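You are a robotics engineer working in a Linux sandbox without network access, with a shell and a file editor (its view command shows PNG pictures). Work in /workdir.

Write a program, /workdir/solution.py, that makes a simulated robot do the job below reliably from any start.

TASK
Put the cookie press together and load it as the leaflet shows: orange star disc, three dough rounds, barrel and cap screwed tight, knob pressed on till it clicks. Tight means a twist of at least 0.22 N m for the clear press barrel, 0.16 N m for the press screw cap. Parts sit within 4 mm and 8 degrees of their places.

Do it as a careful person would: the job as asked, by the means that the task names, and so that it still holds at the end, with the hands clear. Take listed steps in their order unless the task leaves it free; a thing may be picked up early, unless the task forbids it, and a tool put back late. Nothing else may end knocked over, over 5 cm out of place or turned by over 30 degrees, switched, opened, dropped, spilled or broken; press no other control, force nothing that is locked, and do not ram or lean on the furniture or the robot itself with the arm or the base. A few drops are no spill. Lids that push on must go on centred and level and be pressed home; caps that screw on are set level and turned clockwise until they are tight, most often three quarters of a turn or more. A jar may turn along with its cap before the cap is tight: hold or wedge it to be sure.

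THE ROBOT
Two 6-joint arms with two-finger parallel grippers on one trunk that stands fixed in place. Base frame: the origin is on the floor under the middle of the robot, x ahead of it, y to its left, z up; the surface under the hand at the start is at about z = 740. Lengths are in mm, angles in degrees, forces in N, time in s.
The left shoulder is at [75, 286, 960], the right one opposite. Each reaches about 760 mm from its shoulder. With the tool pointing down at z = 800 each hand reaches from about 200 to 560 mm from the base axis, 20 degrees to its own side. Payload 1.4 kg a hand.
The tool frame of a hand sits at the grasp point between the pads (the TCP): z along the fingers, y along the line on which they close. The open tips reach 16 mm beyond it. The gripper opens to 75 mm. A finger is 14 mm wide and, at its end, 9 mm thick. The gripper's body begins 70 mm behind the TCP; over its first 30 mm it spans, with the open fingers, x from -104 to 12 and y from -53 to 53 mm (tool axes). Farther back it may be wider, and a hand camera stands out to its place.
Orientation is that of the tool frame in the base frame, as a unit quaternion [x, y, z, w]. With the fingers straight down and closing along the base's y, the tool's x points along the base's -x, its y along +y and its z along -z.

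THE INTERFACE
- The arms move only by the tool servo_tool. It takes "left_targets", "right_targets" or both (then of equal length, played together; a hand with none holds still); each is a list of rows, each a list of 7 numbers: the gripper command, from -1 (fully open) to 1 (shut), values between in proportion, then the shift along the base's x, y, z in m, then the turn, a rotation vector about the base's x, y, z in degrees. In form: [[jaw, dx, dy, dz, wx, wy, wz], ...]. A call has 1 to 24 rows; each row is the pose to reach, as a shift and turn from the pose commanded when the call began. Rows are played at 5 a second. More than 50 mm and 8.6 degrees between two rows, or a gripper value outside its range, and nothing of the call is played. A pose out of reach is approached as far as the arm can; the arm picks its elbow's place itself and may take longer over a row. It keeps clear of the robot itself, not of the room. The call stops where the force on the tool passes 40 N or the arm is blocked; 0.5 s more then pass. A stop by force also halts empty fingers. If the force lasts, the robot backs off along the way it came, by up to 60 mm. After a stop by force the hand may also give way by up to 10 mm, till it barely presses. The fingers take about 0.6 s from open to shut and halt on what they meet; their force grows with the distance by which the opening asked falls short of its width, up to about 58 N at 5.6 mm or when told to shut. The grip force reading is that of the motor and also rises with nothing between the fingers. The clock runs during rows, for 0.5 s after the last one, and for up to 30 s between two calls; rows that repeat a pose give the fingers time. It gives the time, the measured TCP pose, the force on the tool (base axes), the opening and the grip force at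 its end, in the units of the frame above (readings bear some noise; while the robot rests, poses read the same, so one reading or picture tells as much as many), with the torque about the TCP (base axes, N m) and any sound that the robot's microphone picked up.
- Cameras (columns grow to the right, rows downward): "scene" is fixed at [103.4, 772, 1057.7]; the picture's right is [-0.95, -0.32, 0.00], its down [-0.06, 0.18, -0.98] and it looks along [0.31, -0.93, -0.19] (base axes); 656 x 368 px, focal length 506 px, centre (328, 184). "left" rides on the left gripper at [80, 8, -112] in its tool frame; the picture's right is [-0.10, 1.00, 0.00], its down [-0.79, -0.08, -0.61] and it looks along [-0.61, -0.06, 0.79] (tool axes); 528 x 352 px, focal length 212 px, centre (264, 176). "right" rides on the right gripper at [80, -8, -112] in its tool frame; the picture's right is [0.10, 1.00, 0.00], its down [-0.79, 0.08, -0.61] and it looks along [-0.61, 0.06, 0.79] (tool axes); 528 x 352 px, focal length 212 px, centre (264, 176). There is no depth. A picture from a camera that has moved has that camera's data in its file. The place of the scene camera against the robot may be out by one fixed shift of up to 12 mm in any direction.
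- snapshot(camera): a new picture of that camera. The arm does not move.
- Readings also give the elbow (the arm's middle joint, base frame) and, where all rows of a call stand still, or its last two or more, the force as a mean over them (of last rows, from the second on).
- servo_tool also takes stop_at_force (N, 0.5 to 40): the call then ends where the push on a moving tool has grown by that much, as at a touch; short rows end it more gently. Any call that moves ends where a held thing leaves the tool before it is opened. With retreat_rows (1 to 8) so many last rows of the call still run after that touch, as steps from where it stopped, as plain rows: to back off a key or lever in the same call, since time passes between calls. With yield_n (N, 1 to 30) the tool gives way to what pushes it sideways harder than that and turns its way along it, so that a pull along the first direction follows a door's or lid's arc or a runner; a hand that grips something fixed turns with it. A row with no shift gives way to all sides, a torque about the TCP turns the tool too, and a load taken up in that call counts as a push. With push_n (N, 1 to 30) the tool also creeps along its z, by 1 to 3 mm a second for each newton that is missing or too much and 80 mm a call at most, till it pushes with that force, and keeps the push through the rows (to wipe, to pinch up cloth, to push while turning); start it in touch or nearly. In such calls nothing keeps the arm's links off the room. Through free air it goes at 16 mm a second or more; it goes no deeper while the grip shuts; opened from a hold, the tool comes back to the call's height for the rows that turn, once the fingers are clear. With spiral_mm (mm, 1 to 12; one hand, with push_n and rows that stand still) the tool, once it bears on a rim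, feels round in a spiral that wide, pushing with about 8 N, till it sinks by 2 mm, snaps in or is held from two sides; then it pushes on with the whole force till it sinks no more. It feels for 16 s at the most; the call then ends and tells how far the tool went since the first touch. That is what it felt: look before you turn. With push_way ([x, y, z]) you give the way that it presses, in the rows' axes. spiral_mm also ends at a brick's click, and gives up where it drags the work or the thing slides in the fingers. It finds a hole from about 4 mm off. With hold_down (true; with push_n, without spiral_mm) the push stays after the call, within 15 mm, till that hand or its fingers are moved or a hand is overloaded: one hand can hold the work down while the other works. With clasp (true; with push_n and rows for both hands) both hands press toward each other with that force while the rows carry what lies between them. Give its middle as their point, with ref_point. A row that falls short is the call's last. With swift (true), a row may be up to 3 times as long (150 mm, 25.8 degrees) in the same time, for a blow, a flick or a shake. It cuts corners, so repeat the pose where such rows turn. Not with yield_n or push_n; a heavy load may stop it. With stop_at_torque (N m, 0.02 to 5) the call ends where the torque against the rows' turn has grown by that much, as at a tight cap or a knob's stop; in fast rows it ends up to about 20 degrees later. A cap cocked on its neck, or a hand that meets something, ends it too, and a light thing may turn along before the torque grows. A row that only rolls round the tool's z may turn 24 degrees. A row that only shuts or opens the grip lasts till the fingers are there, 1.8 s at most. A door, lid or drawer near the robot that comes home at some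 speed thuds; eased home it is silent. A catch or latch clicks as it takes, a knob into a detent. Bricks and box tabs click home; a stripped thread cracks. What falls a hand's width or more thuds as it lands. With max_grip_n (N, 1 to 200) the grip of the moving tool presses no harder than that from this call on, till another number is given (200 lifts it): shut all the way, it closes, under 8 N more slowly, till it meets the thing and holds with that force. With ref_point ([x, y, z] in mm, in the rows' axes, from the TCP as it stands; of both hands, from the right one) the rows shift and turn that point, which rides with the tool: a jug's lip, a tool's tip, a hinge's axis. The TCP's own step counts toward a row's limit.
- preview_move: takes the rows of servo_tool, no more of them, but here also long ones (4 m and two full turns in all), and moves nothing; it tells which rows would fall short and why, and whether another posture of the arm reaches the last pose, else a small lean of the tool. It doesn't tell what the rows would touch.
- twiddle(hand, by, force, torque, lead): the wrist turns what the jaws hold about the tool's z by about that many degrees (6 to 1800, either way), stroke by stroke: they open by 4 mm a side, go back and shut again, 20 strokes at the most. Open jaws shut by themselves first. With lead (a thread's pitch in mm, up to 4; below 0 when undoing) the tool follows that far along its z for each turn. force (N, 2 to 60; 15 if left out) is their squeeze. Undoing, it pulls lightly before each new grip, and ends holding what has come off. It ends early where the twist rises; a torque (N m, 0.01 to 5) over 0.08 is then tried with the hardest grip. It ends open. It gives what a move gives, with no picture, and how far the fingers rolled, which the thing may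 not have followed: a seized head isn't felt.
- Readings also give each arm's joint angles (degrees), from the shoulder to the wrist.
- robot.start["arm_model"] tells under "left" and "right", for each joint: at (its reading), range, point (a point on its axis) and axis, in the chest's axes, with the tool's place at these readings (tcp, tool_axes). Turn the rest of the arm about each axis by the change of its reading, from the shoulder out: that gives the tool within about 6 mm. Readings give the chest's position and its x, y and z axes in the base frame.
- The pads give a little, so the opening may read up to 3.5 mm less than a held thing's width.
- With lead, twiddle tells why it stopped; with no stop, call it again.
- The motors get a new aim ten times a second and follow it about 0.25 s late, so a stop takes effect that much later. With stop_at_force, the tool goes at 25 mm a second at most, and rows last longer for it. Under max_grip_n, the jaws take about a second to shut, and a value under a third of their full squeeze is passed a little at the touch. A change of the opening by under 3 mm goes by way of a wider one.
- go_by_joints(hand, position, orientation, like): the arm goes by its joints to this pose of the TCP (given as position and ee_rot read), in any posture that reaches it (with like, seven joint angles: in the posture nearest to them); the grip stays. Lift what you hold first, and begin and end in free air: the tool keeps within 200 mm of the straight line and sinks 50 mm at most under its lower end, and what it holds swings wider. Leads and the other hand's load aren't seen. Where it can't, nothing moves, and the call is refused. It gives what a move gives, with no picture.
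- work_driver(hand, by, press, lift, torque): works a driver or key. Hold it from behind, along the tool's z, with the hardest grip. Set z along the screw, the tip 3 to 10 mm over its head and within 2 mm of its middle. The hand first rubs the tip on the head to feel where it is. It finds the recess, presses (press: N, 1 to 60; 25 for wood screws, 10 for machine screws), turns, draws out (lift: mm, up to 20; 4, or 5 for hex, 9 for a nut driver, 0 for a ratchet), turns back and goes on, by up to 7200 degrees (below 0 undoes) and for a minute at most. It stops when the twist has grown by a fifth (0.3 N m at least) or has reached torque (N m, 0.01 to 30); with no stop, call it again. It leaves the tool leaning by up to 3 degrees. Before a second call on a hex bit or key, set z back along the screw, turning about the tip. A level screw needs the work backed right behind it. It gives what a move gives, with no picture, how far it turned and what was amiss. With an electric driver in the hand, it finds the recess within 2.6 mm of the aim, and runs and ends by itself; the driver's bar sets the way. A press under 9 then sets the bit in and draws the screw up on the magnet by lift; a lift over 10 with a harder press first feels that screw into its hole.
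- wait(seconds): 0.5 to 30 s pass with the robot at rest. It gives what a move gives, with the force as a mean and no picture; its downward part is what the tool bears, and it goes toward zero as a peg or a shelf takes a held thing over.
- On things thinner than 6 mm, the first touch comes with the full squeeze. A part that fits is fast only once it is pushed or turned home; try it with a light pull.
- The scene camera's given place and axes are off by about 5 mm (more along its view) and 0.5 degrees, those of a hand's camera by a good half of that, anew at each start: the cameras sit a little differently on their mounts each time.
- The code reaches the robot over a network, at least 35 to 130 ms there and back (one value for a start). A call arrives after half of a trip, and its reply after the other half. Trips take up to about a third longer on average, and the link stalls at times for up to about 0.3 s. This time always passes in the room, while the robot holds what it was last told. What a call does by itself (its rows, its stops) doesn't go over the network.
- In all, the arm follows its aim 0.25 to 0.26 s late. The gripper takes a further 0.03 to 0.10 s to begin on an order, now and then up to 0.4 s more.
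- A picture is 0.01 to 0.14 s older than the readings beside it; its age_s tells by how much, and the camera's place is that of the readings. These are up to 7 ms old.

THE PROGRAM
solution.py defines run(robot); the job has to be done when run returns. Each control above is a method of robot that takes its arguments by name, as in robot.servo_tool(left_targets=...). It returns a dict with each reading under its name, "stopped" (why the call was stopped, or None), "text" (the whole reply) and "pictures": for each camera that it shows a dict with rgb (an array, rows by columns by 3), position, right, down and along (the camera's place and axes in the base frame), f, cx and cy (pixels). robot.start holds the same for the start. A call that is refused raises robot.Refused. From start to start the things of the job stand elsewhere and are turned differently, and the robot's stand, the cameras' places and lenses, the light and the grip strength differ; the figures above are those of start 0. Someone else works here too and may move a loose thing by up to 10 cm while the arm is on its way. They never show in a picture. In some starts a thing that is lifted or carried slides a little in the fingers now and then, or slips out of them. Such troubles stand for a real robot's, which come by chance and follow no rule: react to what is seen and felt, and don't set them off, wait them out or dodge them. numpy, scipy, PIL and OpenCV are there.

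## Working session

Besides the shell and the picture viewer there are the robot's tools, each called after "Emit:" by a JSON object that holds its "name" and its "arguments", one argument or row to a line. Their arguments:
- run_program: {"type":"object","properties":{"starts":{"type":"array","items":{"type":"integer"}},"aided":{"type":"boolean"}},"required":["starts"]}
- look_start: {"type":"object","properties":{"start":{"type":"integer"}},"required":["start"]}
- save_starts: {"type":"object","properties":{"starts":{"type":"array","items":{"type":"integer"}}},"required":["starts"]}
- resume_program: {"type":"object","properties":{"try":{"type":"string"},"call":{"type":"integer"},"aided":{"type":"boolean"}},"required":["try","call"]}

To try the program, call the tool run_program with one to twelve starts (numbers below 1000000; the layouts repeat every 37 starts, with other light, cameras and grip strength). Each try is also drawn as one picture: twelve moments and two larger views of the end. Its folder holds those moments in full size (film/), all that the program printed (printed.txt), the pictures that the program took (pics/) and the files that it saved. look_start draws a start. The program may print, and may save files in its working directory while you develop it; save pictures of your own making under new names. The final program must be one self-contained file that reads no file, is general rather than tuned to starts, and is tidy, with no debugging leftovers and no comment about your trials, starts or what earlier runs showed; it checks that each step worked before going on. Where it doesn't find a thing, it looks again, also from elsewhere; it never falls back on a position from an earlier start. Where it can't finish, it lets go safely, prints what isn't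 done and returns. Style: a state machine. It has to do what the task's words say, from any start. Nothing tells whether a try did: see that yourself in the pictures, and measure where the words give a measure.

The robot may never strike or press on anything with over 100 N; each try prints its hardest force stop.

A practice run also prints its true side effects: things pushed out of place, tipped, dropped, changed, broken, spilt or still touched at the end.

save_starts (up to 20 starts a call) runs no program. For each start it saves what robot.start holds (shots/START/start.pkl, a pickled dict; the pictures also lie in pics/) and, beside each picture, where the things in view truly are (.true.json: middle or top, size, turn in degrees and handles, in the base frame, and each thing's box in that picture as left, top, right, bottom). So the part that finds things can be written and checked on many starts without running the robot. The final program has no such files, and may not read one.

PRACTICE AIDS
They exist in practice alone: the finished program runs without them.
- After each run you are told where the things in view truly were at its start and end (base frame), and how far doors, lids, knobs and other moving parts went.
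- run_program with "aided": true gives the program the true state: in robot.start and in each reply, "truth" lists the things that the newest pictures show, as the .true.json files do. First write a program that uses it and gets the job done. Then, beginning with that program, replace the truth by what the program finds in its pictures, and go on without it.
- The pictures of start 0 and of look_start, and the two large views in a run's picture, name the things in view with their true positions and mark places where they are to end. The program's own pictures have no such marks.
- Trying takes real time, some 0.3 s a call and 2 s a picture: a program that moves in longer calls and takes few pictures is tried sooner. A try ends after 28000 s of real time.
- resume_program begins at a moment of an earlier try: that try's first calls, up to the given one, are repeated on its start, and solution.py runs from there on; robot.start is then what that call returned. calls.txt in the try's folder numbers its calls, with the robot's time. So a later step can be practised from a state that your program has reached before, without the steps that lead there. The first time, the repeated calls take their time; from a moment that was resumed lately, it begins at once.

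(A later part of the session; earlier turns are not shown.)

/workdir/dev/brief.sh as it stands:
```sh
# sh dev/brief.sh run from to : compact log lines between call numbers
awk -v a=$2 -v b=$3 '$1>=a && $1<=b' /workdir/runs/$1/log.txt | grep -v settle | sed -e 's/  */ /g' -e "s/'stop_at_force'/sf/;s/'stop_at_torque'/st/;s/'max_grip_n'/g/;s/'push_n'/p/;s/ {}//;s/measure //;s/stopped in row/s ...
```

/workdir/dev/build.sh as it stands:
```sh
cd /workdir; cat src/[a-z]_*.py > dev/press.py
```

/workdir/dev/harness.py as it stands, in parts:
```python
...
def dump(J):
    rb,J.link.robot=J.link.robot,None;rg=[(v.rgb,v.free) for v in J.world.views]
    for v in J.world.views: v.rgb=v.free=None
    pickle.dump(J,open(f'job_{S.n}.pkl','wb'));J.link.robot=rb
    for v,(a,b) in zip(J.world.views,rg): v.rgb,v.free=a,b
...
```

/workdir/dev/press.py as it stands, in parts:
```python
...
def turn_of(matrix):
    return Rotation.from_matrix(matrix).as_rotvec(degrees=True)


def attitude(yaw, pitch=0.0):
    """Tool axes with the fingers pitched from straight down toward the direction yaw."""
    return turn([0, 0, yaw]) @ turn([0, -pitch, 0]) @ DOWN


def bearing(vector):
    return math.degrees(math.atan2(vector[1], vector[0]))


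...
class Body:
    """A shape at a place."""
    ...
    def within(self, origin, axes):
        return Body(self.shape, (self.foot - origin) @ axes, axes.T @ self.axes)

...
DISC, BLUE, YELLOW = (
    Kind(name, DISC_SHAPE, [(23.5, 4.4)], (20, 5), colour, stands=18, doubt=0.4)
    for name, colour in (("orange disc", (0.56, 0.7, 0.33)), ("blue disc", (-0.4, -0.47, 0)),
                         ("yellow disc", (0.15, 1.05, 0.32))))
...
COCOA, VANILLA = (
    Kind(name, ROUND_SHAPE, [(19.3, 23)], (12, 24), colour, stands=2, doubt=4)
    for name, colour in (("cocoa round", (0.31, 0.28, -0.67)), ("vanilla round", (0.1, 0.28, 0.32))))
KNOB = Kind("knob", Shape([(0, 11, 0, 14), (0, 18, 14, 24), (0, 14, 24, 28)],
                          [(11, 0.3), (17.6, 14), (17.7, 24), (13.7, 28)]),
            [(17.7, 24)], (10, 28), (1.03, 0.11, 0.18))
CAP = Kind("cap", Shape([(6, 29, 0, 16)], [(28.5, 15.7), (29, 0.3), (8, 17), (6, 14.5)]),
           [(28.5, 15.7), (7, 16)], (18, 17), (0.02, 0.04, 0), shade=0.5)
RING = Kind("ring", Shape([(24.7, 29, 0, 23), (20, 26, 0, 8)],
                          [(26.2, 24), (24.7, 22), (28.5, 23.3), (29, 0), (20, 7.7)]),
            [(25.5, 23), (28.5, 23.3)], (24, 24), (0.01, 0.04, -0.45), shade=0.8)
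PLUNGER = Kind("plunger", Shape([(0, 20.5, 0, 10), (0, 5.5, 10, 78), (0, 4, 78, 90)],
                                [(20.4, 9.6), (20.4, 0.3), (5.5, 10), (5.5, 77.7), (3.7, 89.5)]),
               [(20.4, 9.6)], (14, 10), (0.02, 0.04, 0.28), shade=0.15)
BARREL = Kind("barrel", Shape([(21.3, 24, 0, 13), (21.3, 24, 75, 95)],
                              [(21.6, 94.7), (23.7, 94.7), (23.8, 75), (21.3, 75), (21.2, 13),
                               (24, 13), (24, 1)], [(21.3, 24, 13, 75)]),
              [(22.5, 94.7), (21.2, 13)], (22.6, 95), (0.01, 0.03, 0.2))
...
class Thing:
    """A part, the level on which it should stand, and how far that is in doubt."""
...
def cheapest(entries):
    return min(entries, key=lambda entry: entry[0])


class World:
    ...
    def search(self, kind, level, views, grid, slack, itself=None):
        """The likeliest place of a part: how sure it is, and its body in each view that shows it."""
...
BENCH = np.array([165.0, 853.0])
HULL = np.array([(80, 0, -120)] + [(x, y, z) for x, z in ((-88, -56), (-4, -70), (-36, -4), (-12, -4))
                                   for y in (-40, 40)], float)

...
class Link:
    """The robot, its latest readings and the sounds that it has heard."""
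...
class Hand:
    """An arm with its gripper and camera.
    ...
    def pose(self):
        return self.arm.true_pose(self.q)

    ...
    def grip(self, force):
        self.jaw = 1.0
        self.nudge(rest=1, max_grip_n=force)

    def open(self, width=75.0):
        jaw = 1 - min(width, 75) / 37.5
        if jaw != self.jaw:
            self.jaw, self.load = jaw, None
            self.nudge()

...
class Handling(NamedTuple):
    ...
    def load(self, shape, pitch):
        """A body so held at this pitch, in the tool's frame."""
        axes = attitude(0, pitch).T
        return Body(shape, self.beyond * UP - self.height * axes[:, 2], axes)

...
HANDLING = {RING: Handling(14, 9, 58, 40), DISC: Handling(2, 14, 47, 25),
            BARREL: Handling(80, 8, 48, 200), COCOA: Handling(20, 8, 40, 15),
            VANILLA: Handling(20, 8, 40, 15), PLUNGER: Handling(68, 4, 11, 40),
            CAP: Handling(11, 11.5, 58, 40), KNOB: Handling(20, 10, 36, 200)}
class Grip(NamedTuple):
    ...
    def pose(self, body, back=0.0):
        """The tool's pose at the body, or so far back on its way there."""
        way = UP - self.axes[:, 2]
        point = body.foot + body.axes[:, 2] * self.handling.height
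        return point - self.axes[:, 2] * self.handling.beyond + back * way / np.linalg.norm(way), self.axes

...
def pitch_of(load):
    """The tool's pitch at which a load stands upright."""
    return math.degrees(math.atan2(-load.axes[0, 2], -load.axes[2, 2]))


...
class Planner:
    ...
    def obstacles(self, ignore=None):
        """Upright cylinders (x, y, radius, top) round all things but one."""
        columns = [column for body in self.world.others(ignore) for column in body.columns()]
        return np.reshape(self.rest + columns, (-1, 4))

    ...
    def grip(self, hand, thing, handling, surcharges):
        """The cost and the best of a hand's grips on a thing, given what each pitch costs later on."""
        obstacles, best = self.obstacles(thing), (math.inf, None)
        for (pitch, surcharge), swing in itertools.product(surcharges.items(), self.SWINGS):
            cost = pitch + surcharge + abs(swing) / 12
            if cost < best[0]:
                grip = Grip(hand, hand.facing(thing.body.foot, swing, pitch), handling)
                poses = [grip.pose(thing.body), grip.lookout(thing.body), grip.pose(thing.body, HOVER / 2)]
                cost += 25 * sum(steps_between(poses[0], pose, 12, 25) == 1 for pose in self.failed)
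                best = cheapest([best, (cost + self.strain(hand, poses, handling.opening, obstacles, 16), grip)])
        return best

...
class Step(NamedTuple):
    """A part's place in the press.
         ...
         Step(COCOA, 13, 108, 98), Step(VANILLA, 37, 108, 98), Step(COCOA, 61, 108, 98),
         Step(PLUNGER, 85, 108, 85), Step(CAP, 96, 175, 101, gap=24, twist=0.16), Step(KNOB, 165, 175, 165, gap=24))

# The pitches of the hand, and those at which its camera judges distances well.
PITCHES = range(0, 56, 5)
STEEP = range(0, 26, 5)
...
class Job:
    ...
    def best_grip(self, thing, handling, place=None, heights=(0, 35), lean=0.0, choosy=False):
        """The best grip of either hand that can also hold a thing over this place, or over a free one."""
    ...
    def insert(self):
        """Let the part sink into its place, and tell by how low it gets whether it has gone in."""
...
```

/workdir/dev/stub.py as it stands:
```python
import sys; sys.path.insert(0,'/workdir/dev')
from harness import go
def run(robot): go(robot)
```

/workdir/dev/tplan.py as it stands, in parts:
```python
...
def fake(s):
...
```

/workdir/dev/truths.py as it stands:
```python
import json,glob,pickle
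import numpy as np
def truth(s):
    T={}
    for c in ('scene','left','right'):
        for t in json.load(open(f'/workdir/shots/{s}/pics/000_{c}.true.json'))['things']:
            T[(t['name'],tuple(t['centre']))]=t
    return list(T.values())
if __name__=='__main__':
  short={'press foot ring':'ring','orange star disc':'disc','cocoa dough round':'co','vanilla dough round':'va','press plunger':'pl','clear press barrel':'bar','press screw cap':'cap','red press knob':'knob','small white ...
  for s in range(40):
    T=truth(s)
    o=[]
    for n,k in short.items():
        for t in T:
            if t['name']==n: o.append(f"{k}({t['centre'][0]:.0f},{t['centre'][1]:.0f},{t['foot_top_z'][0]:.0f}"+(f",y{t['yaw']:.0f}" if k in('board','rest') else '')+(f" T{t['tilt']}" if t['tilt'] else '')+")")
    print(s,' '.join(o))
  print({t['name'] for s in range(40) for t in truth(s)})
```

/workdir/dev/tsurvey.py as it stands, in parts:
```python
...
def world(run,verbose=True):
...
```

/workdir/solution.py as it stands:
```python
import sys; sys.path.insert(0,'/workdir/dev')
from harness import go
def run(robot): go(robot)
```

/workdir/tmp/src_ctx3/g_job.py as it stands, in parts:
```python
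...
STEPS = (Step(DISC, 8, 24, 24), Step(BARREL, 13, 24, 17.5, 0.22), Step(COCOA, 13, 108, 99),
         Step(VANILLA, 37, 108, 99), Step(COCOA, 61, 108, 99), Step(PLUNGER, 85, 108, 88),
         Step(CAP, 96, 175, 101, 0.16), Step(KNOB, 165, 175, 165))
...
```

```bash
cd /workdir; sh dev/brief.sh 051_start66 258 272; echo; sh dev/brief.sh 051_start44 300 356 150; echo; sh dev/brief.sh 051_start51 176 200 150; echo;  sh dev/brief.sh 051_start51 494 563 150
```

```text
258 t421 . r tcp [ 411.7 -215. 907. ] yaw14 F [-0.8 0.2 -0.8] Tz 0.0 w 64.2 
258 t421 INSPECT vanilla round
261 t423 press True q0.41 [ 414. -215.6 740. ] moved [ 0.2 -0.4 0. ] true [410, -215, 752] y-9 T0 z740 
261 t423 filling vanilla round
261 t423 FETCH cocoa round
261 t423 RELOCATE cocoa round
265 t430 cocoa round False q0.00 [244.9 203.7 740.4] moved [0. 0. 0.] true [184, 160, 752] y60 T0 z740 
265 t430 TRACE cocoa round True [200.1 167.9 740. ] true [184, 160, 752] y60 T0 z740
267 t432 cocoa round False q0.03 [200.1 167.9 740. ] moved [0. 0. 0.] true [182, 159, 752] y60 T0 z740 
267 t432 TRACE cocoa round True [186.2 156. 740. ] true [182, 159, 752] y60 T0 z740
267 t432 TROUBLE there is no way to take the cocoa round
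267 t432 RECOVER cocoa round
272 t441 press True q0.41 [ 413.7 -214.8 740. ] moved [-0.2 0.3 0. ] true [410, -215, 752] y-9 T0 z740 
272 t441 FETCH cocoa round
272 t441 RELOCATE cocoa round
272 t441 MAKE_ROOM cocoa round
272 t441 DRAW_NEAR cocoa round
272 t441 TROUBLE there is no way to take the cocoa round
272 t441 RECOVER cocoa round

304 t530 . l {g: 40} tcp [516.8 -1. 811.8] yaw-33 F [-0.5 0.9 0.5] Tz 0.0 w 10.5 
307 t534 LINE_UP plunger
309 t538 LOAD [22.4 0.2 63.9] d [ 1.5 0. -4.8] pitch 18.8 d-1.3 w 10.4 true [380, 217, 931] y29 T1 z885
309 t538 press True q0.46 [389.8 215.1 740. ] moved [0.7 1. 0. ] true [377, 219, 752] y-37 T0 z740 ERR plu l out -3.1 side -0.3 z 4.3 pitch 19 T1
313 t546 INSERT plunger
314 t548 . l {p: 5.0} foot [389.2 215. 834.5] yaw-15 F [ 0.6 -0.8 -0.1] Tz 0.02 w 10.4 
315 t550 . l {p: 5.0} foot [389.7 214.4 829.3] yaw-15 F [0.5 0.4 4.2] Tz 0.02 w 10.4 
316 t551 . l {p: 5.0} foot [389.3 214.1 829.1] yaw-15 F [-0.6 -0.3 5.5] Tz -0.01 w 10.4 
316 t551 SUNK plunger to 89.1 want 85
317 t553 . l foot [387.9 214.5 850.8] yaw-14 F [ 0.6 0.7 -1.2] Tz -0.01 w 10.4 
317 t553 LINE_UP plunger
319 t554 press True q0.46 [389.7 214.6 740. ] moved [-0.1 -0.5 0. ] true [377, 219, 752] y-37 T0 z740 ERR plu l out -2.2 side -0.0 z 4.1 pitch 19 T2
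322 t560 INSERT plunger
323 t562 . l {p: 5.0} foot [389.3 214.2 830. ] yaw-14 F [-0.2 -0.2 -0.2] Tz -0.02 w 10.4 
324 t563 . l {p: 5.0} foot [389.7 213.7 829. ] yaw-14 F [-0.6 -0.1 4.7] Tz 0.03 w 10.4 
324 t563 SUNK plunger to 89.0 want 85
325 t565 . l foot [388.8 215.6 853.9] yaw-14 F [-3.6 0.7 -1.9] Tz 0.05 w 10.4 
325 t565 LINE_UP plunger
327 t566 press True q0.45 [389.4 214.6 740. ] moved [-0.3 0.1 0. ] true [377, 219, 752] y-37 T0 z740 ERR plu l out -2.2 side -0.4 z 4.7 pitch 19 T2
331 t574 INSERT plunger
332 t576 . l {p: 5.0} foot [389.5 214.9 831.9] yaw-14 F [ 0.6 -0.9 1.6] Tz 0.03 w 10.4 
333 t577 . l {p: 5.0} foot [389.7 214. 829.4] yaw-14 F [1.1 0.5 3.7] Tz 0.02 w 10.4 
334 t579 . l {p: 5.0} foot [389.8 214.1 829.1] yaw-14 F [ 0.6 -0.4 6.3] Tz -0.02 w 10.4 
334 t579 SUNK plunger to 89.1 want 85
335 t581 . l foot [387.9 214.3 853.3] yaw-15 F [-3. -0.8 -1.7] Tz 0.01 w 10.4 
335 t581 TROUBLE the plunger doesn't go in
335 t581 RECOVER plunger
339 t588 . l {p: 5.0} foot [503.6 162.3 742.9] yaw-2 F [ 0.6 -0.1 0.8] Tz -0.04 w 10.4 
340 t590 . l {p: 5.0} foot [505.5 161.4 742.5] yaw-2 F [ 0.4 -0.8 4.5] Tz -0.07 w 10.4 
340 t590 SUNK plunger to 2.5 want 0
344 t593 plunger True q0.44 [507.3 161. 740. ] moved [ 0.1 -0. 0. ] true [496, 167, 785] y41 T0 z740 
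347 t596 press True q0.48 [389.1 214.8 740. ] moved [-0.1 0.3 0. ] true [378, 219, 752] y-37 T0 z740 
347 t596 FETCH plunger
350 t601 plunger True q0.45 [508.7 161.5 740. ] moved [0.5 0.5 0. ] true [496, 167, 785] y41 T0 z740 
353 t608 . l {g: 40} tcp [508.4 161.1 809.1] yaw-78 F [ 0.1 -0.2 -0.6] Tz -0.01 w 10.9 
356 t610 LINE_UP plunger

176 t293 . l tcp [305.7 72.2 920.2] yaw-10 F [-2.3 2. -2. ] Tz 0.0 w 73.1 
177 t296 . l tcp [351.2 46.5 894.4] yaw69 F [ 2.1 -2.4 1. ] Tz -0.01 w 73.1 
178 t296 press True q0.43 [352.8 47.8 740. ] moved [0.7 0.4 0. ] true [357, 53, 752] y-106 T0 z740 
179 t298 . l tcp [353.6 46.1 871.1] yaw69 F [-0.8 -0.9 0.6] Tz -0.01 w 73.1 
180 t299 . l tcp [353.3 49.7 843.1] yaw69 F [ 0.1 -1.3 0. ] Tz 0.02 w 73.1 
181 t301 . l tcp [352.4 49.2 842.2] yaw69 F [-0.5 0.3 0.2] Tz 0.0 w 73.1 
182 t303 . l {g: 200} tcp [352.1 49.2 841.7] yaw69 F [ 1.2 -0.5 0.8] Tz -0.01 w 46.6 
184 t304 . l foot [347.2 48.6 746.4] yaw69 F [-0.3 0.6 -0.9] Tz -0.01 w 46.6 
185 t306 . l foot [355.9 45.4 794.1] yaw70 F [ 0.7 -0.5 -1.5] Tz 0.05 w 0.0 stop 5 (left hand): the held thing left the tool; the commanded pose is no
185 t306 TROUBLE the left hand lost its load
185 t306 RECOVER barrel
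190 t314 press True q0.47 [347.7 48.6 740. ] moved [-5.1 2.9 0. ] true [354, 55, 752] y-102 T0 z740 
192 t315 press True q0.44 [347.8 48.2 740. ] moved [-0.4 -0.6 0. ] true [354, 55, 752] y-102 T0 z740 
192 t315 TIGHTEN barrel
193 t316 . l tcp [348. 49.2 890. ] yaw-41 F [ 0.2 -0.2 -0.1] Tz 0.01 w 72.0 
194 t320 . l tcp [347.9 46.1 894.7] yaw69 F [ 2.8 -1.8 0. ] Tz -0.02 w 72.0 
195 t320 press True q0.44 [350.2 50.2 740. ] moved [1.5 1. 0. ] true [354, 55, 752] y-102 T0 z740 
196 t322 . l tcp [350. 48.4 873.2] yaw69 F [-0.3 -0.8 0.6] Tz 0.03 w 72.0 
197 t324 . l tcp [348.8 51.4 843. ] yaw69 F [-1.9 1.6 -0.1] Tz -0.02 w 72.0 
198 t325 . l tcp [352.4 50.1 843.7] yaw68 F [ 0.3 -0.3 -0.2] Tz -0.04 w 72.0 
199 t327 . l tcp [349.2 50.6 840.8] yaw69 F [ 0.8 0.4 -1. ] Tz -0.01 w 72.0 
200 t328 . l tcp [350.1 50.6 842.6] yaw69 F [-0.4 0.2 -0.4] Tz -0.03 w 72.0 

496 t851 . l {g: 200} tcp [540.5 74.9 768.8] yaw-25 F [0.7 0.3 0.3] Tz -0.04 w 33.9 
499 t854 LINE_UP knob
501 t857 press True q0.40 [350.6 46.2 740. ] moved [ 0.2 -0.9 0. ] true [356, 52, 752] y-81 T0 z740 ERR kno l out -1.2 side -0.1 z -0.2 pitch 15 T1
506 t865 INSERT knob
507 t866 . l {p: 5.0} foot [352.5 43.5 914.6] yaw-41 F [ 1.8 -0.7 5.1] Tz 0.01 w 33.9 
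508 t867 . l {p: 5.0} foot [352.2 43.2 914.6] yaw-41 F [1.3 0.2 4.2] Tz 0.0 w 33.9 
508 t867 SUNK knob to 174.6 want 165
509 t869 . l foot [347.6 48.3 919.3] yaw-41 F [-1.3 -0.6 -1.1] Tz -0.03 w 33.9 
509 t869 LINE_UP knob
511 t870 press True q0.41 [351.4 46.4 740. ] moved [0.8 0.3 0. ] true [356, 52, 752] y-81 T0 z740 ERR kno l out -2.0 side -0.7 z 0.7 pitch 15 T1
516 t878 INSERT knob
517 t879 . l {p: 5.0} foot [352.6 43.7 915.1] yaw-41 F [ 2.3 -1.4 4.8] Tz 0.02 w 33.9 
518 t880 . l {p: 5.0} foot [352.6 43.8 915. ] yaw-41 F [ 0.9 -1. 3.8] Tz 0.02 w 33.9 
518 t880 SUNK knob to 175.0 want 165
519 t882 . l foot [348.9 46.8 921.7] yaw-41 F [-1.9 0.7 -1.7] Tz 0.03 w 33.9 
519 t882 LINE_UP knob
521 t883 press True q0.40 [351.6 47.3 740. ] moved [0.3 0.9 0. ] true [356, 52, 752] y-81 T0 z740 ERR kno l out -2.0 side -0.8 z 1.0 pitch 15 T1
522 t885 INSERT knob
523 t887 . l {p: 5.0} foot [353.6 45.4 915. ] yaw-41 F [ 2.7 -2.6 4.9] Tz 0.04 w 33.9 
524 t888 . l {p: 5.0} foot [353.9 45.6 914.8] yaw-41 F [ 2. -0.9 5.8] Tz 0.02 w 33.9 
524 t888 SUNK knob to 174.8 want 165
525 t889 . l foot [350. 48.9 921.7] yaw-41 F [ 0.4 -0.1 -1. ] Tz 0.02 w 33.9 
525 t889 TROUBLE the knob doesn't go in
525 t889 RECOVER knob
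527 t892 LOAD [ 3.2 -0.1 32.4] d [-1.7 -0.2 4.7] pitch 13.3 d-1.5 w 33.9 true [377, 173, 790] y-35 T1 z776
529 t896 . l {p: 5.0} foot [374. 167.6 739.3] yaw-23 F [ 1.8 -1.1 0.6] Tz 0.02 w 33.9 
530 t897 . l {p: 5.0} foot [374.2 166.9 738.2] yaw-23 F [-1.5 -0.4 4.2] Tz 0.03 w 33.9 
530 t897 SUNK knob to -1.8 want 0
534 t900 knob True q0.50 [373.2 168. 740. ] moved [0. 0. 0.] true [378, 173, 754] y-35 T0 z740 
537 t906 press True q0.42 [350.3 46.9 740. ] moved [-0.2 -0.2 0. ] true [356, 52, 752] y-81 T0 z740 
537 t906 FETCH knob
540 t911 knob True q0.47 [373.8 167.2 740. ] moved [-0.1 -0.2 0. ] true [378, 173, 754] y-35 T0 z740 
543 t916 . l {g: 200} tcp [373.7 167.2 769.5] yaw-23 F [1.2 0. 0.3] Tz -0.01 w 33.9 
546 t919 LINE_UP knob
548 t921 press True q0.39 [350.9 46.9 740. ] moved [ 0.5 -0.3 0. ] true [356, 52, 752] y-81 T0 z740 ERR kno l out 0.6 side -0.1 z -0.1 pitch -0 T1
551 t927 INSERT knob
552 t928 . l {p: 5.0} foot [350.9 46.7 910. ] yaw-41 F [ 4.6 -3.3 1.5] Tz 0.0 w 33.9 
553 t929 . l {p: 5.0} foot [351.2 46.2 904.7] yaw-41 F [ 1.6 -2.6 2.3] Tz -0.03 w 33.9 {'heard': 'snap'}
554 t930 . l {p: 5.0} foot [351. 46.6 904.1] yaw-41 F [ 0.8 -0.4 3.2] Tz 0.02 w 33.9 
554 t930 SUNK knob to 164.1 want 165
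555 t931 . l foot [350.8 46.7 906.2] yaw-41 F [ 2.7 -1.4 0. ] Tz 0.02 w 33.9 
556 t932 . l tcp [351.2 46.1 935.9] yaw-41 F [-0.9 0.6 -1.5] Tz -0.01 w 59.9 
557 t934 . l tcp [352.4 46.2 972.6] yaw-41 F [ 0.6 -0.6 0. ] Tz -0.03 w 59.9 
557 t934 INSPECT knob
560 t936 press True q0.42 [351.4 46.7 740. ] moved [ 0.5 -0.3 0. ] true [356, 52, 752] y-81 T0 z740 
560 t936 FINISH 
562 t937 press True q0.41 [351.3 46.8 740. ] moved [ 0.5 -0.3 0. ] true [356, 52, 752] y-81 T0 z740 
563 t941 END 8
```

```bash
cd /workdir/dev; cat > tcover.py <<'E'
from tplan import *
import press
J=fake(29);P=J.planner;P.rest=[];P.leaflet=2000;J.main=J.hands[0]
kind={'c':COCOA,'b':BARREL,'p':PLUNGER,'a':CAP,'k':KNOB,'r':RING,'d':DISC}
lo=int(sys.argv[1])
for k in sys.argv[2]:
    K=kind[k];print(K.name)
    for x in (170,180,190,200,215,230):
        o=[]
        for y in range(0,341,40):
            t=Thing(K,Body(K.shape,[x,y,740]));J.world.things=[t]
            c,g=cheapest([P.grip(h,t,HANDLING[K],{p:abs(p)-p for p in range(lo,56,5)}) for h in J.hands])
            o.append('   --   ' if g is None else '%s%+3.0f/%3.0f'%(g.hand.name[0],pitch_of(t.body.within(*g.pose(t.body))),c))
        print(x,*o,flush=True)
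E
python3 tcover.py 0 cb > ../tmp/a.txt & python3 tcover.py -30 cbpakr > ../tmp/b.txt; wait; cat ../tmp/a.txt ../tmp/b.txt
```

```text
cocoa round
170    --       --       --       --       --       --       --       --       --   
180    --       --       --       --       --       --       --       --       --   
190    --       --    l -0/  5 r -0/  6 l -0/  4    --       --       --       --   
200 l -0/  5 l -0/  4 l -0/  4 l -0/  4 l -0/  2 l -0/  2 l -0/  1 l -0/  0 l -0/  0
215 l -0/  2 l -0/  2 l -0/  1 l -0/  1 l -0/  1 l -0/  0 l -0/  0 l -0/  0 l -0/  0
230 l -0/  0 l -0/  0 l -0/  0 l -0/  0 l -0/  0 l -0/  0 l -0/  0 l -0/  0 l -0/  0
barrel
170    --       --       --       --       --       --       --       --       --   
180    --       --       --       --       --       --       --       --       --   
190 l -0/  5 l -0/  5 l -0/  5 l -0/  4 l -0/  4 l -0/  2 l -0/  1 l -0/  0 l -0/  0
200 l -0/  4 l -0/  4 l -0/  2 l -0/  2 l -0/  2 l -0/  1 l -0/  0 l -0/  0 l -0/  0
215 l -0/  1 l -0/  1 l -0/  1 l -0/  0 l -0/  0 l -0/  0 l -0/  0 l -0/  0 l -0/  0
230 l -0/  0 l -0/  0 l -0/  0 l -0/  0 l -0/  0 l -0/  0 l -0/  0 l -0/  0 l -0/  0
cocoa round
170    --       --       --       --       --       --       --       --       --   
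180    --    r-20/ 26 l-10/ 15 r-10/ 16 l-25/ 29    --    l-20/ 22    --       --   
190 l -5/ 10 l -5/ 10 l -0/  5 r -0/  6 l -0/  4 l -5/  8 l -5/  6 l -5/  5 l -5/  5
200 l -0/  5 l -0/  4 l -0/  4 l -0/  4 l -0/  2 l -0/  2 l -0/  1 l -0/  0 l -0/  0
215 l -0/  2 l -0/  2 l -0/  1 l -0/  1 l -0/  1 l -0/  0 l -0/  0 l -0/  0 l -0/  0
230 l -0/  0 l -0/  0 l -0/  0 l -0/  0 l -0/  0 l -0/  0 l -0/  0 l -0/  0 l -0/  0
barrel
170    --       --       --       --       --       --       --       --       --   
180    --    r-20/ 26 l -5/ 10 r -5/ 11 l-25/ 29    --    l-20/ 22    --       --   
190 l -0/  5 l -0/  5 l -0/  5 l -0/  4 l -0/  4 l -0/  2 l -0/  1 l -0/  0 l -0/  0
200 l -0/  4 l -0/  4 l -0/  2 l -0/  2 l -0/  2 l -0/  1 l -0/  0 l -0/  0 l -0/  0
215 l -0/  1 l -0/  1 l -0/  1 l -0/  0 l -0/  0 l -0/  0 l -0/  0 l -0/  0 l -0/  0
230 l -0/  0 l -0/  0 l -0/  0 l -0/  0 l -0/  0 l -0/  0 l -0/  0 l -0/  0 l -0/  0
plunger
170    --       --       --       --       --       --       --       --       --   
180    --       --    l-10/ 15 r-10/ 16    --       --       --       --       --   
190 l -0/  5 l -0/  5 l -0/  5 l -0/  4 l -0/  4 l -0/  2 l -0/  1 l -0/  0 l -0/  0
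200 l -0/  4 l -0/  4 l -0/  2 l -0/  2 l -0/  2 l -0/  1 l -0/  0 l -0/  0 l -0/  0
215 l -0/  1 l -0/  1 l -0/  1 l -0/  0 l -0/  0 l -0/  0 l -0/  0 l -0/  0 l -0/  0
230 l -0/  0 l -0/  0 l -0/  0 l -0/  0 l -0/  0 l -0/  0 l -0/  0 l -0/  0 l -0/  0
cap
170    --       --       --       --       --       --       --       --       --   
180 l-25/ 31 r-15/ 21 l-10/ 15 r-10/ 16 l-15/ 19 l-20/ 24 l-15/ 18 l-20/ 21 l-20/ 21
190 l -5/ 10 l -5/ 10 l -0/  5 r -0/  6 l -0/  4 l -5/  8 l -5/  6 l -5/  5 l -5/  5
200 l -0/  5 l -0/  4 l -0/  4 l -0/  4 l -0/  2 l -0/  2 l -0/  1 l -0/  0 l -0/  0
215 l -0/  2 l -0/  2 l -0/  1 l -0/  1 l -0/  1 l -0/  0 l -0/  0 l -0/  0 l -0/  0
230 l -0/  0 l -0/  0 l -0/  0 l -0/  0 l -0/  0 l -0/  0 l -0/  0 l -0/  0 l -0/  0
knob
170    --       --       --       --       --       --       --       --       --   
180 l-30/ 36 r-15/ 21 l-10/ 15 r-10/ 16 l-20/ 24 l-25/ 29 l-15/ 18 l-25/ 26 l-25/ 26
190 l -5/ 10 l -5/ 10 l -0/  5 r -0/  6 l -0/  4 l -5/  8 l -5/  6 l -5/  5 l -5/  5
200 l -0/  5 l -0/  4 l -0/  4 l -0/  4 l -0/  2 l -0/  2 l -0/  1 l -0/  0 l -0/  0
215 l -0/  2 l -0/  2 l -0/  1 l -0/  1 l -0/  1 l -0/  0 l -0/  0 l -0/  0 l -0/  0
230 l -0/  0 l -0/  0 l -0/  0 l -0/  0 l -0/  0 l -0/  0 l -0/  0 l -0/  0 l -0/  0
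ring
170    --       --       --       --       --       --       --       --       --   
180 l-30/ 36 r-20/ 26 l-10/ 15 r-10/ 16 l-20/ 24 l-25/ 29 l-15/ 18    --       --   
190 l -5/ 10 l -5/ 10 l -0/  5 r -0/  6 l -0/  4 l -5/  8 l -5/  6 l -5/  5 l -5/  5
200 l -0/  5 l -0/  4 l -0/  4 l -0/  4 l -0/  2 l -0/  2 l -0/  1 l -0/  0 l -0/  0
215 l -0/  2 l -0/  2 l -0/  1 l -0/  1 l -0/  1 l -0/  0 l -0/  0 l -0/  0 l -0/  0
230 l -0/  0 l -0/  0 l -0/  0 l -0/  0 l -0/  0 l -0/  0 l -0/  0 l -0/  0 l -0/  0
```

```bash
cd /workdir; python3 dev/show.py full 051_start66 265 267; ls runs/051_start66/film | head -20
```

```text
00_0s.png
01_25s.png
02_71s.png
03_92s.png
04_114s.png
05_148s.png
06_177s.png
07_221s.png
08_263s.png
09_329s.png
10_389s.png
11_472s.png
```

View /workdir/tmp/m.png

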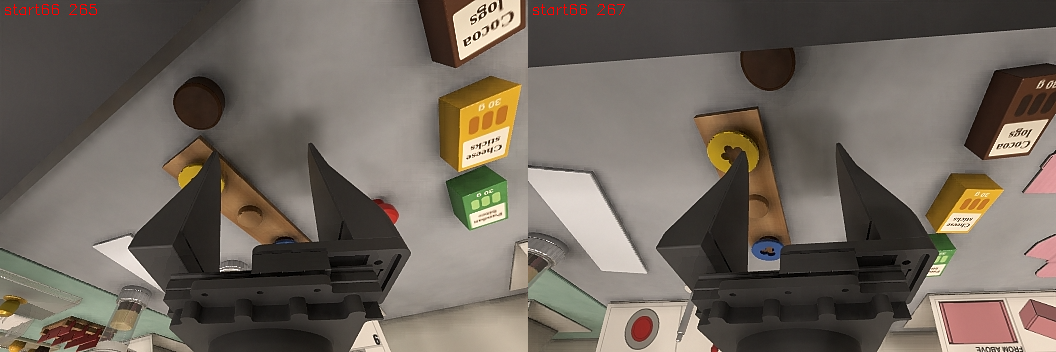

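View /workdir/runs/051_start66/film.png

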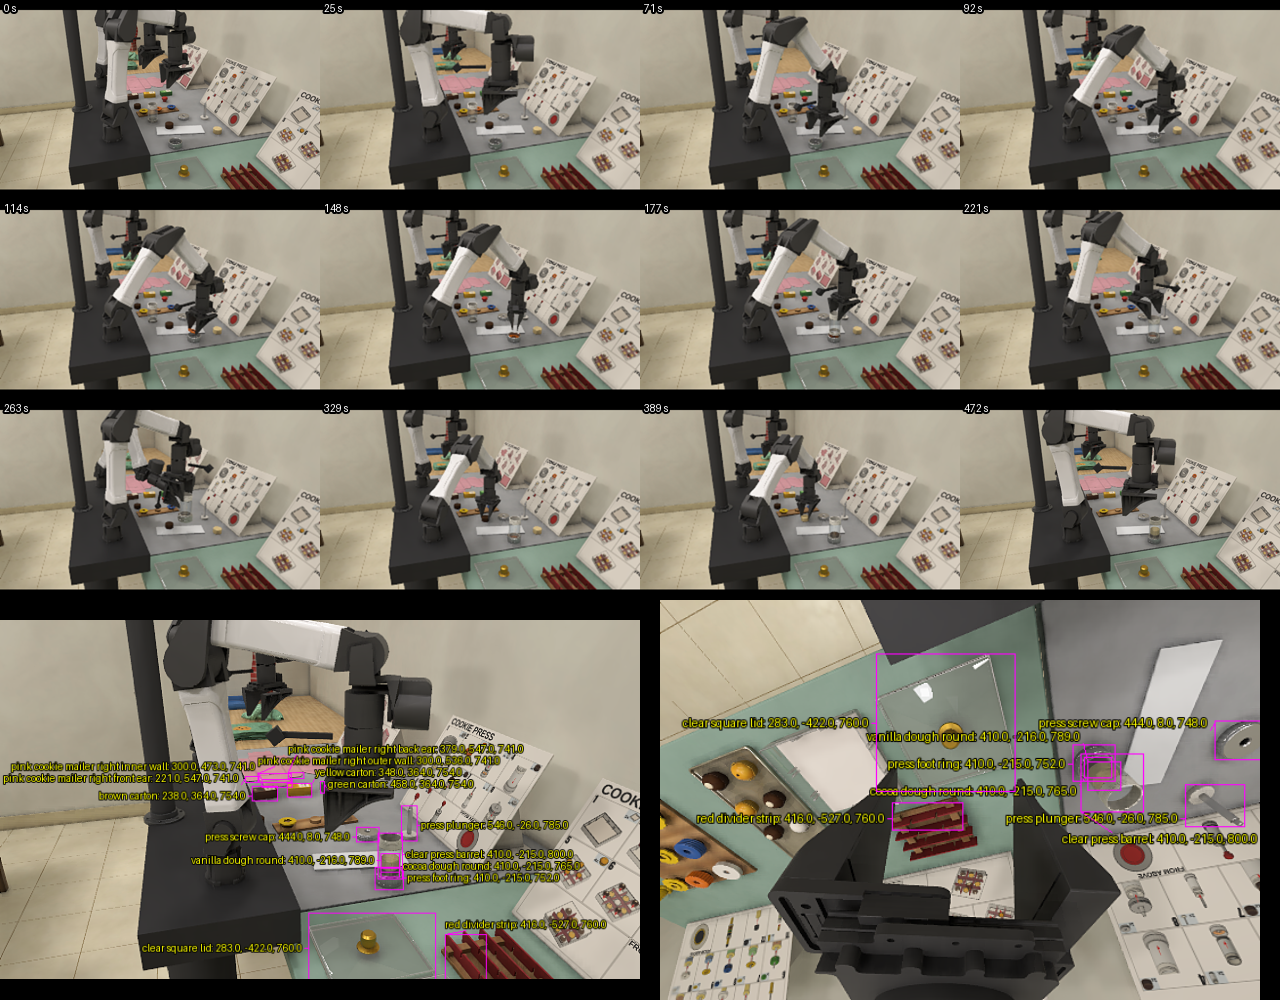

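```bash
cd /workdir; ls -t tmp/*.py | head -20; grep -l preview_move tmp/*.py dev/*.py; ls runs | tail -40 | tr '\n' ' '; ls runs/048* runs/049* | head -30
```

```text
tmp/p4.py
tmp/p15.py
tmp/hull.py
tmp/hc.py
tmp/e2.py
tmp/e1.py
tmp/t2.py
tmp/t.py
tmp/c.py
tmp/solution_034.py
tmp/chk24.py
tmp/chk23.py
tmp/bare.py
tmp/near.py
045_start13 046_start13 047_start11 047_start13 047_start15 047_start19 047_start2 047_start20 047_start26 047_start27 047_start28 047_start29 047_start30 047_start8 048_start29 049_start29 050_start15 050_start29 050_start31 050_start32 050_start33 050_start34 050_start35 050_start36 050_start4 050_start40 050_start47 050_start55 051_start39 051_start41 051_start44 051_start47 051_start51 051_start52 051_start55 051_start59 051_start66 051_start68 051_start69 051_start72 runs/048_start29:
calls.txt
film.png
prev.pkl
printed.txt
solution.py

runs/049_start29:
calls.txt
film.png
prev.pkl
printed.txt
solution.py
```

```bash
cd /workdir; cat runs/049_start29/solution.py; cat tmp/hull.py; head -c 1500 runs/049_start29/printed.txt
```

```text
import sys,re; sys.path.insert(0,'/workdir/dev')
from press import *
def run(robot):
    link=Link(robot)
    s=robot.snapshot(camera='right'); link.now={**robot.start,**s}
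    H=Hand(link,'right',-1)
    link.now=robot.servo_tool(right_targets=[[-1,0.01*k,0,0.01*k,0,0,0] for k in range(1,10)])
    tcp,axes=H.told_pose
    out=[]
    def test(a,pts):
        rows=[[-1.0,*((p-tcp)/1000),*turn_of(a@axes.T)] for p in pts]
        t=robot.preview_move(right_targets=[[float(v) for v in row] for row in rows])['text']
        m=re.search(r'\(row (\d+): ([^;]*); short by ([\d.]+)',t)
        out.append((a,pts,int(m[1])-1 if m else None,m[2] if m else ''))
    for pitch in (0,15,35):
      for z in (760,800,840,865):
        for y in (-90,-230):
            for yaw in (-75,-45,-20,0,20,45,70,90,112,135):
                if y==-230 and (pitch==35 or z in(800,865)): continue
                test(attitude(yaw,pitch),[np.array([x,y,z]) for x in range(300,160,-6)])
    import pickle;pickle.dump(out,open('prev.pkl','wb'))
import sys,pickle; sys.path.insert(0,'/workdir/dev')
from press import *
D=pickle.load(open('runs/049_start29/prev.pkl','rb'))
HULL=np.array([(80,0,-112)]+[(x,y,z) for x,z in ((-88,-56),(-4,-80),(-36,-4),(-4,-4)) for y in (-38,38)],float)
def gap(p,a): return np.linalg.norm(((p+HULL@a.T)[:,::2]-BENCH).clip(0),axis=1).min()
rows={}
for a,pts,k,why in D:
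    yaw=round(bearing([a[1,1],-a[0,1]]));pitch=round(math.degrees(math.acos(-a[2,2])))
    mine=next((p[0] for p in pts if gap(p,a)<=26),160)
    true=pts[k][0] if k is not None else 160
    rows.setdefault((pitch,pts[0][2],pts[0][1]),[]).append(f"{yaw}:{true}{'' if 'body' in why or not why else '*'}({mine-true:+d})")
for k,v in rows.items(): print(k[0],k[1],k[2],' '.join(v))
```

```bash
cd /workdir; cat > solution.py <<'E'
import sys,re; sys.path.insert(0,'/workdir/dev')
from press import *
def run(robot):
    link=Link(robot)
    s=robot.snapshot(camera='right'); link.now={**robot.start,**s}
    H=Hand(link,'right',-1)
    link.now=robot.servo_tool(right_targets=[[-1,0.01*k,0,0.01*k,0,0,0] for k in range(1,10)])
    tcp,axes=H.told_pose
    out=[]
    def test(a,pts):
        rows=[[-1.0,*((p-tcp)/1000),*turn_of(a@axes.T)] for p in pts]
        t=robot.preview_move(right_targets=[[float(v) for v in row] for row in rows])['text']
        m=re.search(r'\(row (\d+): ([^;]*); short by ([\d.]+)',t)
        out.append((a,pts,int(m[1])-1 if m else None,m[2] if m else ''))
    for pitch in (0,-10,-20,-30,-45):
      for z in (760,800,830):
        for y in (-60,-160,-280):
            for yaw in (0,30,60):
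                test(attitude(yaw,pitch),[np.array([x,y,z]) for x in range(236,140,-4)])
    import pickle;pickle.dump(out,open('prev.pkl','wb'))
E
```

```text
(no output)
```

Emit:
{"name": "run_program", "arguments": {
  "starts": [29],
  "aided": true
}}

```text
start 29: the program ran to its end; ended at 9 s after 137 calls; force stops 0; side effects: none; picture: runs/052_start29/film.png
truly, at the start (base frame, mm): press foot ring middle [318.0, -229.0, 752.0], turned -6.0 degrees; orange star disc middle [337.0, 121.0, 760.0], turned -86.0 degrees; cocoa dough round middle [339.0, -79.0, 758.0], turned -177.0 degrees; vanilla dough round middle [540.0, -177.0, 752.0], turned 20.0 degrees; cocoa dough round middle [240.0, 205.0, 752.0], turned 59.0 degrees; press plunger middle [546.0, -26.0, 785.0], turned -101.0 degrees; clear press barrel middle [283.0, 21.0, 787.0], turned 38.0 degrees; press screw cap middle [444.0, 8.0, 748.0], turned -72.0 degrees; red press knob middle [419.0, 262.0, 754.0], turned 22.0 degrees; yellow flower disc middle [257.0, 115.0, 760.0], turned -86.0 degrees; wooden disc rest middle [337.0, 121.0, 749.0], turned -86.0 degrees; small white board middle [382.0, -112.0, 743.0], turned -101.0 degrees; blue clover disc middle [417.0, 127.0, 760.0], turned -86.0 degrees; yellow carton middle [348.0, 364.0, 754.0], turned -95.0 degrees; brown carton middle [238.0, 364.0, 754.0], turned -86.0 degrees; green carton middle [458.0, 364.0, 754.0], turned -87.0 degrees
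truly, at the end (base frame, mm): press foot ring middle [318.0, -229.0, 752.0], turned -6.0 degrees; orange star disc middle [337.0, 121.0, 760.0], turned -86.0 degrees; cocoa dough round middle [339.0, -79.0, 758.0], turned -177.0 degrees; vanilla dough round middle [540.0, -177.0, 752.0], turned 20.0 degrees; cocoa dough round middle [240.0, 205.0, 752.0], turned 59.0 degrees; press plunger middle [546.0, -26.0, 785.0], turned -101.0 degrees; clear press barrel middle [283.0, 21.0, 787.0], turned 38.0 degrees; press screw cap middle [444.0, 8.0, 748.0], turned -72.0 degrees; red press knob middle [419.0, 262.0, 754.0], turned 22.0 degrees; yellow flower disc middle [257.0, 115.0, 760.0], turned -86.0 degrees; wooden disc rest middle [337.0, 121.0, 749.0], turned -86.0 degrees; blue clover disc middle [417.0, 127.0, 760.0], turned -86.0 degrees; small white board middle [382.0, -112.0, 743.0], turned -101.0 degrees; yellow carton middle [348.0, 364.0, 754.0], turned -95.0 degrees; brown carton middle [238.0, 364.0, 754.0], turned -86.0 degrees; green carton middle [458.0, 364.0, 754.0], turned -87.0 degrees
```

```bash
cd /workdir; cp dev/stub.py solution.py; cat > tmp/hull2.py <<'E'
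import sys,pickle; sys.path.insert(0,'/workdir/dev')
from press import *
D=pickle.load(open('runs/052_start29/prev.pkl','rb'))
def gap(p,a): return np.linalg.norm(((p+HULL@a.T)[:,::2]-BENCH).clip(0),axis=1).min()
rows={};W=set()
for a,pts,k,why in D:
    yaw=round(bearing([a[1,1],-a[0,1]]));pitch=round(math.degrees(math.acos(-a[2,2])))
    mine=next((p[0] for p in pts if gap(p,a)<=26),140)
    true=pts[k][0] if k is not None else 140;W.add(why)
    rows.setdefault((pitch,pts[0][2]),[]).append(f"{true}{'' if 'body' in why or not why else '*'}({mine-true:+d})")
for k,v in rows.items(): print(k[0],k[1],' '.join(v))
print(list(W)[:6])
E
python3 tmp/hull2.py
```

```text
0 760 172(+12) 196(+8) 216(+4) 172(+12) 196(+8) 216(+4) 200(-16) 196(+8) 216(+4)
0 800 168(+12) 196(+4) 216(+0) 168(+12) 196(+4) 216(+0) 208(-28) 196(+4) 216(+0)
0 830 168(+8) 192(+8) 212(+4) 168(+8) 192(+8) 212(+4) 220(-44) 192(+8) 212(+4)
10 760 160(+16) 188(+12) 228*(-12) 160(+16) 188(+12) 212(+4) 172(+4) 188(+12) 212(+4)
10 800 168(+8) 188(+12) 236*(-20) 168(+8) 192(+8) 212(+4) 196(-20) 188(+12) 212(+4)
10 830 168(+8) 192(+8) 236*(-20) 168(+8) 192(+8) 208(+8) 200(-24) 188(+12) 208(+8)
20 760 156(+20) 184(+16) 236*(-20) 156(+20) 184(+16) 208(+8) 152(+24) 184(+16) 208(+8)
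20 800 168(+8) 188(+12) 236*(-20) 168(+8) 188(+12) 212(+4) 172(+4) 188(+12) 212(+4)
20 830 172(+4) 204*(-4) 236*(-20) 172(+4) 192(+8) 208(+8) 176(+0) 192(+8) 208(+8)
30 760 148(+28) 180(+20) 236*(-20) 148(+28) 180(+20) 208(+8) 148(+28) 180(+20) 208(+8)
30 800 168(+8) 236*(-36) 236*(-20) 172(+4) 192(+8) 208(+8) 168(+8) 188(+12) 208(+8)
30 830 172(+4) 236*(-36) 236*(-20) 172(+4) 192(+8) 208(+8) 172(+4) 192(+8) 208(+8)
45 760 140(+36) 236*(-36) 236*(-20) 140(+36) 168(+32) 200(+16) 140(+36) 168(+32) 200(+16)
45 800 176(+0) 236*(-36) 236*(-20) 176(+0) 192(+8) 204(+12) 176(+0) 192(+8) 204(+12)
45 830 176(+0) 236*(-36) 236*(-20) 176(+0) 196(+4) 208(+8) 176(+0) 196(+4) 208(+8)
['', 'the arm would meet the other arm', 'joint 4 at its end (1 is at the shoulder)', "the arm would meet the robot's body"]
```

```bash
cd /workdir; python3 - <<'E'
import sys; sys.path.insert(0,'dev'); from ed import *
sub(F,'''        obstacles, best = self.obstacles(thing), (math.inf, None)
        for (pitch, surcharge), swing in itertools.product(surcharges.items(), self.SWINGS):
            cost = pitch + surcharge + abs(swing) / 12
''','''        obstacles, best = self.obstacles(thing), (math.inf, None)
        square = -bearing(thing.body.foot - hand.arm.base)
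        for (pitch, surcharge), swing in itertools.product(surcharges.items(), self.SWINGS + [square]):
            cost = max(pitch, -2 * pitch) + surcharge + abs(swing) / 12
''')
sub(G,'PITCHES = range(0, 56, 5)','PITCHES = (*range(0, 56, 5), -5, -10, -20, -30)')
sub(G,'Step(PLUNGER, 85, 108, 85)','Step(PLUNGER, 85, 108, 88)')
sub(E_,'''HULL = np.array([(80, 0, -120)] + [(x, y, z) for x, z in ((-88, -56), (-4, -70), (-36, -4), (-12, -4))
                                   for y in (-40, 40)], float)''','''HULL = np.array([(80, 0, -120)] + [(x, y, z) for x, z in ((-88, -56), (-8, -70), (-36, -4), (-20, -4))
                                   for y in (-40, 40)], float)''')
E
sh dev/build.sh; python3 tmp/hull2.py; sed -i 's/^HULL=.*//' tmp/hull.py; python3 tmp/hull.py | cut -c1-170; cd dev; cat > tcover.py <<'E'
from tplan import *
J=fake(29);P=J.planner;J.main=J.hands[1]
kind={'c':COCOA,'b':BARREL,'p':PLUNGER,'a':CAP,'k':KNOB,'r':RING,'d':DISC}
P.rest=[];J.press=None
for k in sys.argv[1]:
    K=kind[k];print(K.name)
    for x in (166,172,178,186):
        o=[]
        for y in range(-300,301,60):
            t=Thing(K,Body(K.shape,[x,y,740]));J.world.things=[t]
            g=J.best_grip(t,HANDLING[K])
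            o.append(' -- ' if g is None else '%s%+3.0f'%(g.hand.name[0],pitch_of(t.body.within(*g.pose(t.body)))))
        print(x,*o,flush=True)
E
python3 tcover.py cb > ../tmp/a.txt & python3 tcover.py pa > ../tmp/b.txt; wait; cat ../tmp/a.txt ../tmp/b.txt
```

```text
0 760 172(+8) 196(+8) 216(+4) 172(+8) 196(+8) 216(+4) 200(-20) 196(+8) 216(+4)
0 800 168(+8) 196(+0) 216(-4) 168(+8) 196(+0) 216(-4) 208(-32) 196(+0) 216(-4)
0 830 168(+0) 192(+0) 212(+0) 168(+0) 192(+0) 212(+0) 220(-52) 192(+0) 212(+0)
10 760 160(+8) 188(+4) 228*(-16) 160(+8) 188(+4) 212(+0) 172(-4) 188(+4) 212(+0)
10 800 168(+0) 188(+4) 236*(-24) 168(+0) 192(+0) 212(+0) 196(-28) 188(+4) 212(+0)
10 830 168(+0) 192(+0) 236*(-24) 168(+0) 192(+0) 208(+4) 200(-32) 188(+4) 208(+4)
20 760 156(+12) 184(+8) 236*(-24) 156(+12) 184(+8) 208(+4) 152(+16) 184(+8) 208(+4)
20 800 168(+0) 188(+4) 236*(-24) 168(+0) 188(+4) 212(+0) 172(-4) 188(+4) 212(+0)
20 830 172(-4) 204*(-12) 236*(-24) 172(-4) 192(+0) 208(+4) 176(-8) 192(+0) 208(+4)
30 760 148(+20) 180(+12) 236*(-24) 148(+20) 180(+12) 208(+4) 148(+20) 180(+12) 208(+4)
30 800 168(+0) 236*(-44) 236*(-24) 172(-4) 192(+0) 208(+4) 168(+0) 188(+4) 208(+4)
30 830 172(-4) 236*(-44) 236*(-24) 172(-4) 192(+0) 208(+4) 172(-4) 192(+0) 208(+4)
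45 760 140(+32) 236*(-40) 236*(-20) 140(+32) 168(+28) 200(+16) 140(+32) 168(+28) 200(+16)
45 800 176(-4) 236*(-40) 236*(-20) 176(-4) 192(+4) 204(+12) 176(-4) 192(+4) 204(+12)
45 830 176(-4) 236*(-40) 236*(-20) 176(-4) 196(+0) 208(+8) 176(-4) 196(+0) 208(+8)
['', 'joint 4 at its end (1 is at the shoulder)', "the arm would meet the robot's body", 'the arm would meet the other arm']
0 760 -90 -75:300*(-78) -45:204(+6) -20:186(+6) 0:168(+12) 20:186(+6) 45:204(+6) 70:216(+6) 90:222(+6) 112:252(+6) 135:270(+6)
0 760 -230 -75:300*(-78) -45:204(+6) -20:186(+6) 0:192(-12) 20:186(+6) 45:204(+6) 70:216(+6) 90:222(+6) 112:252(+6) 135:270(+6)
0 800 -90 -75:300*(-78) -45:204(+0) -20:186(+0) 0:168(+6) 20:186(+0) 45:204(+0) 70:216(+0) 90:222(+6) 112:252(+6) 135:270(+6)
0 840 -90 -75:300*(-78) -45:204(+0) -20:180(+0) 0:168(+0) 20:180(+0) 45:204(+0) 70:210(+6) 90:210(+18) 112:228(+12) 135:234(+6)
0 840 -230 -75:300*(-78) -45:204(+0) -20:180(+0) 0:192(-24) 20:204(-24) 45:204(+0) 70:210(+6) 90:210(+18) 112:228(+12) 135:234(+6)
0 865 -90 -75:300*(-84) -45:192(+6) -20:180(+0) 0:162(+0) 20:180(+0) 45:192(+6) 70:204(+12) 90:204(+18) 112:204(+30) 135:192(+42)
15 760 -90 -75:300*(-72) -45:264(+0) -20:282(+6) 0:288(+6) 20:282(+6) 45:246(+18) 70:222(+6) 90:222(+6) 112:246(+6) 135:258(+6)
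15 760 -230 -75:300*(-72) -45:264(+0) -20:282(+6) 0:288(+6) 20:282(+6) 45:246(+18) 70:222(+6) 90:222(+6) 112:246(+6) 135:300*(-36)
15 800 -90 -75:300*(-78) -45:216(+0) -20:198(+6) 0:180(+12) 20:198(+6) 45:216(+0) 70:222(+0) 90:222(+6) 112:240(+0) 135:246(+6)
15 840 -90 -75:300*(-78) -45:204(+0) -20:186(+0) 0:168(+0) 20:186(+0) 45:204(+0) 70:210(+12) 90:210(+18) 112:210(+30) 135:210(+30)
15 840 -230 -75:300*(-78) -45:204(+0) -20:186(+0) 0:222(-54) 20:234(-48) 45:204(+0) 70:210(+12) 90:210(+18) 112:210(+30) 135:300*(-60)
15 865 -90 -75:300*(-90) -45:192(+0) -20:174(+0) 0:162(-2) 20:174(+0) 45:192(+0) 70:204(+6) 90:204(+12) 112:204(+18) 135:198(+24)
35 760 -90 -75:300*(-66) -45:300(-18) -20:300(+0) 0:300(+0) 20:300(+0) 45:264(+18) 70:228(+12) 90:222(+6) 112:234(+6) 135:240(+6)
35 800 -90 -75:300*(-66) -45:276(+6) -20:300(+0) 0:300(+0) 20:300(+0) 45:264(+18) 70:228(+6) 90:222(+6) 112:222(+12) 135:222(+12)
35 840 -90 -75:300*(-78) -45:210(-6) -20:192(-6) 0:180(-6) 20:192(-6) 45:210(-6) 70:216(+6) 90:210(+18) 112:210(+24) 135:210(+24)
35 865 -90 -75:300*(-140) -45:192*(-32) -20:174(-14) 0:162(-2) 20:174(-14) 45:192(-32) 70:204(-44) 90:204(-44) 112:204(-44) 135:198(-38)
cocoa round
166  --   --   --   --   --   --   --   --   --   --   -- 
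172 r-10 r-10 r-10 r-10 r-10 r-10 r-10 r-10 l-10 l-10 l-10
178 r -5 r -5 r -5 r -5 r -5 r -5 r -5 r -5 l -5 l -5 l -5
186 r -5 r -0 r -0 r -0 r -0 r -0 r -0 r -0 l -0 l -0 l -5
barrel
166  --   --   --   --   --   --   --   --   --   --   -- 
172 r -0 r -0 r -0 r -0 r -0 r -5 l -0 l -0 l -0 l -0 l -0
178 r -0 r -0 r -0 r -0 r -0 r -0 r -0 r -0 l -0 l -0 l -0
186 r -0 r -0 r -0 r -0 r -0 r -0 r -0 r -0 l -0 l -0 l -0
plunger
166  --   --   --   --   --   --   --   --   --   --   -- 
172 r -0 r -0 r -0 r -0 r -0 r -5 l -0 l -0 l -0 l -0 l -0
178 r -0 r -0 r -0 r -0 r -0 r -0 r -0 r -0 l -0 l -0 l -0
186 r -0 r -0 r -0 r -0 r -0 r -0 r -0 r -0 l -0 l -0 l -0
cap
166  --   --   --   --   --   --   --   --   --   --   -- 
172 r-10 r-10 r-10 r-10 r-10 r-10 r-10 r-10 l-10 l-10 l-10
178 r -5 r -5 r -5 r -5 r -5 r -5 r -5 r -5 l -5 l -5 l -5
186 r -5 r -0 r -0 r -0 r -0 r -0 r -0 r -0 l -0 l -0 l -5
```

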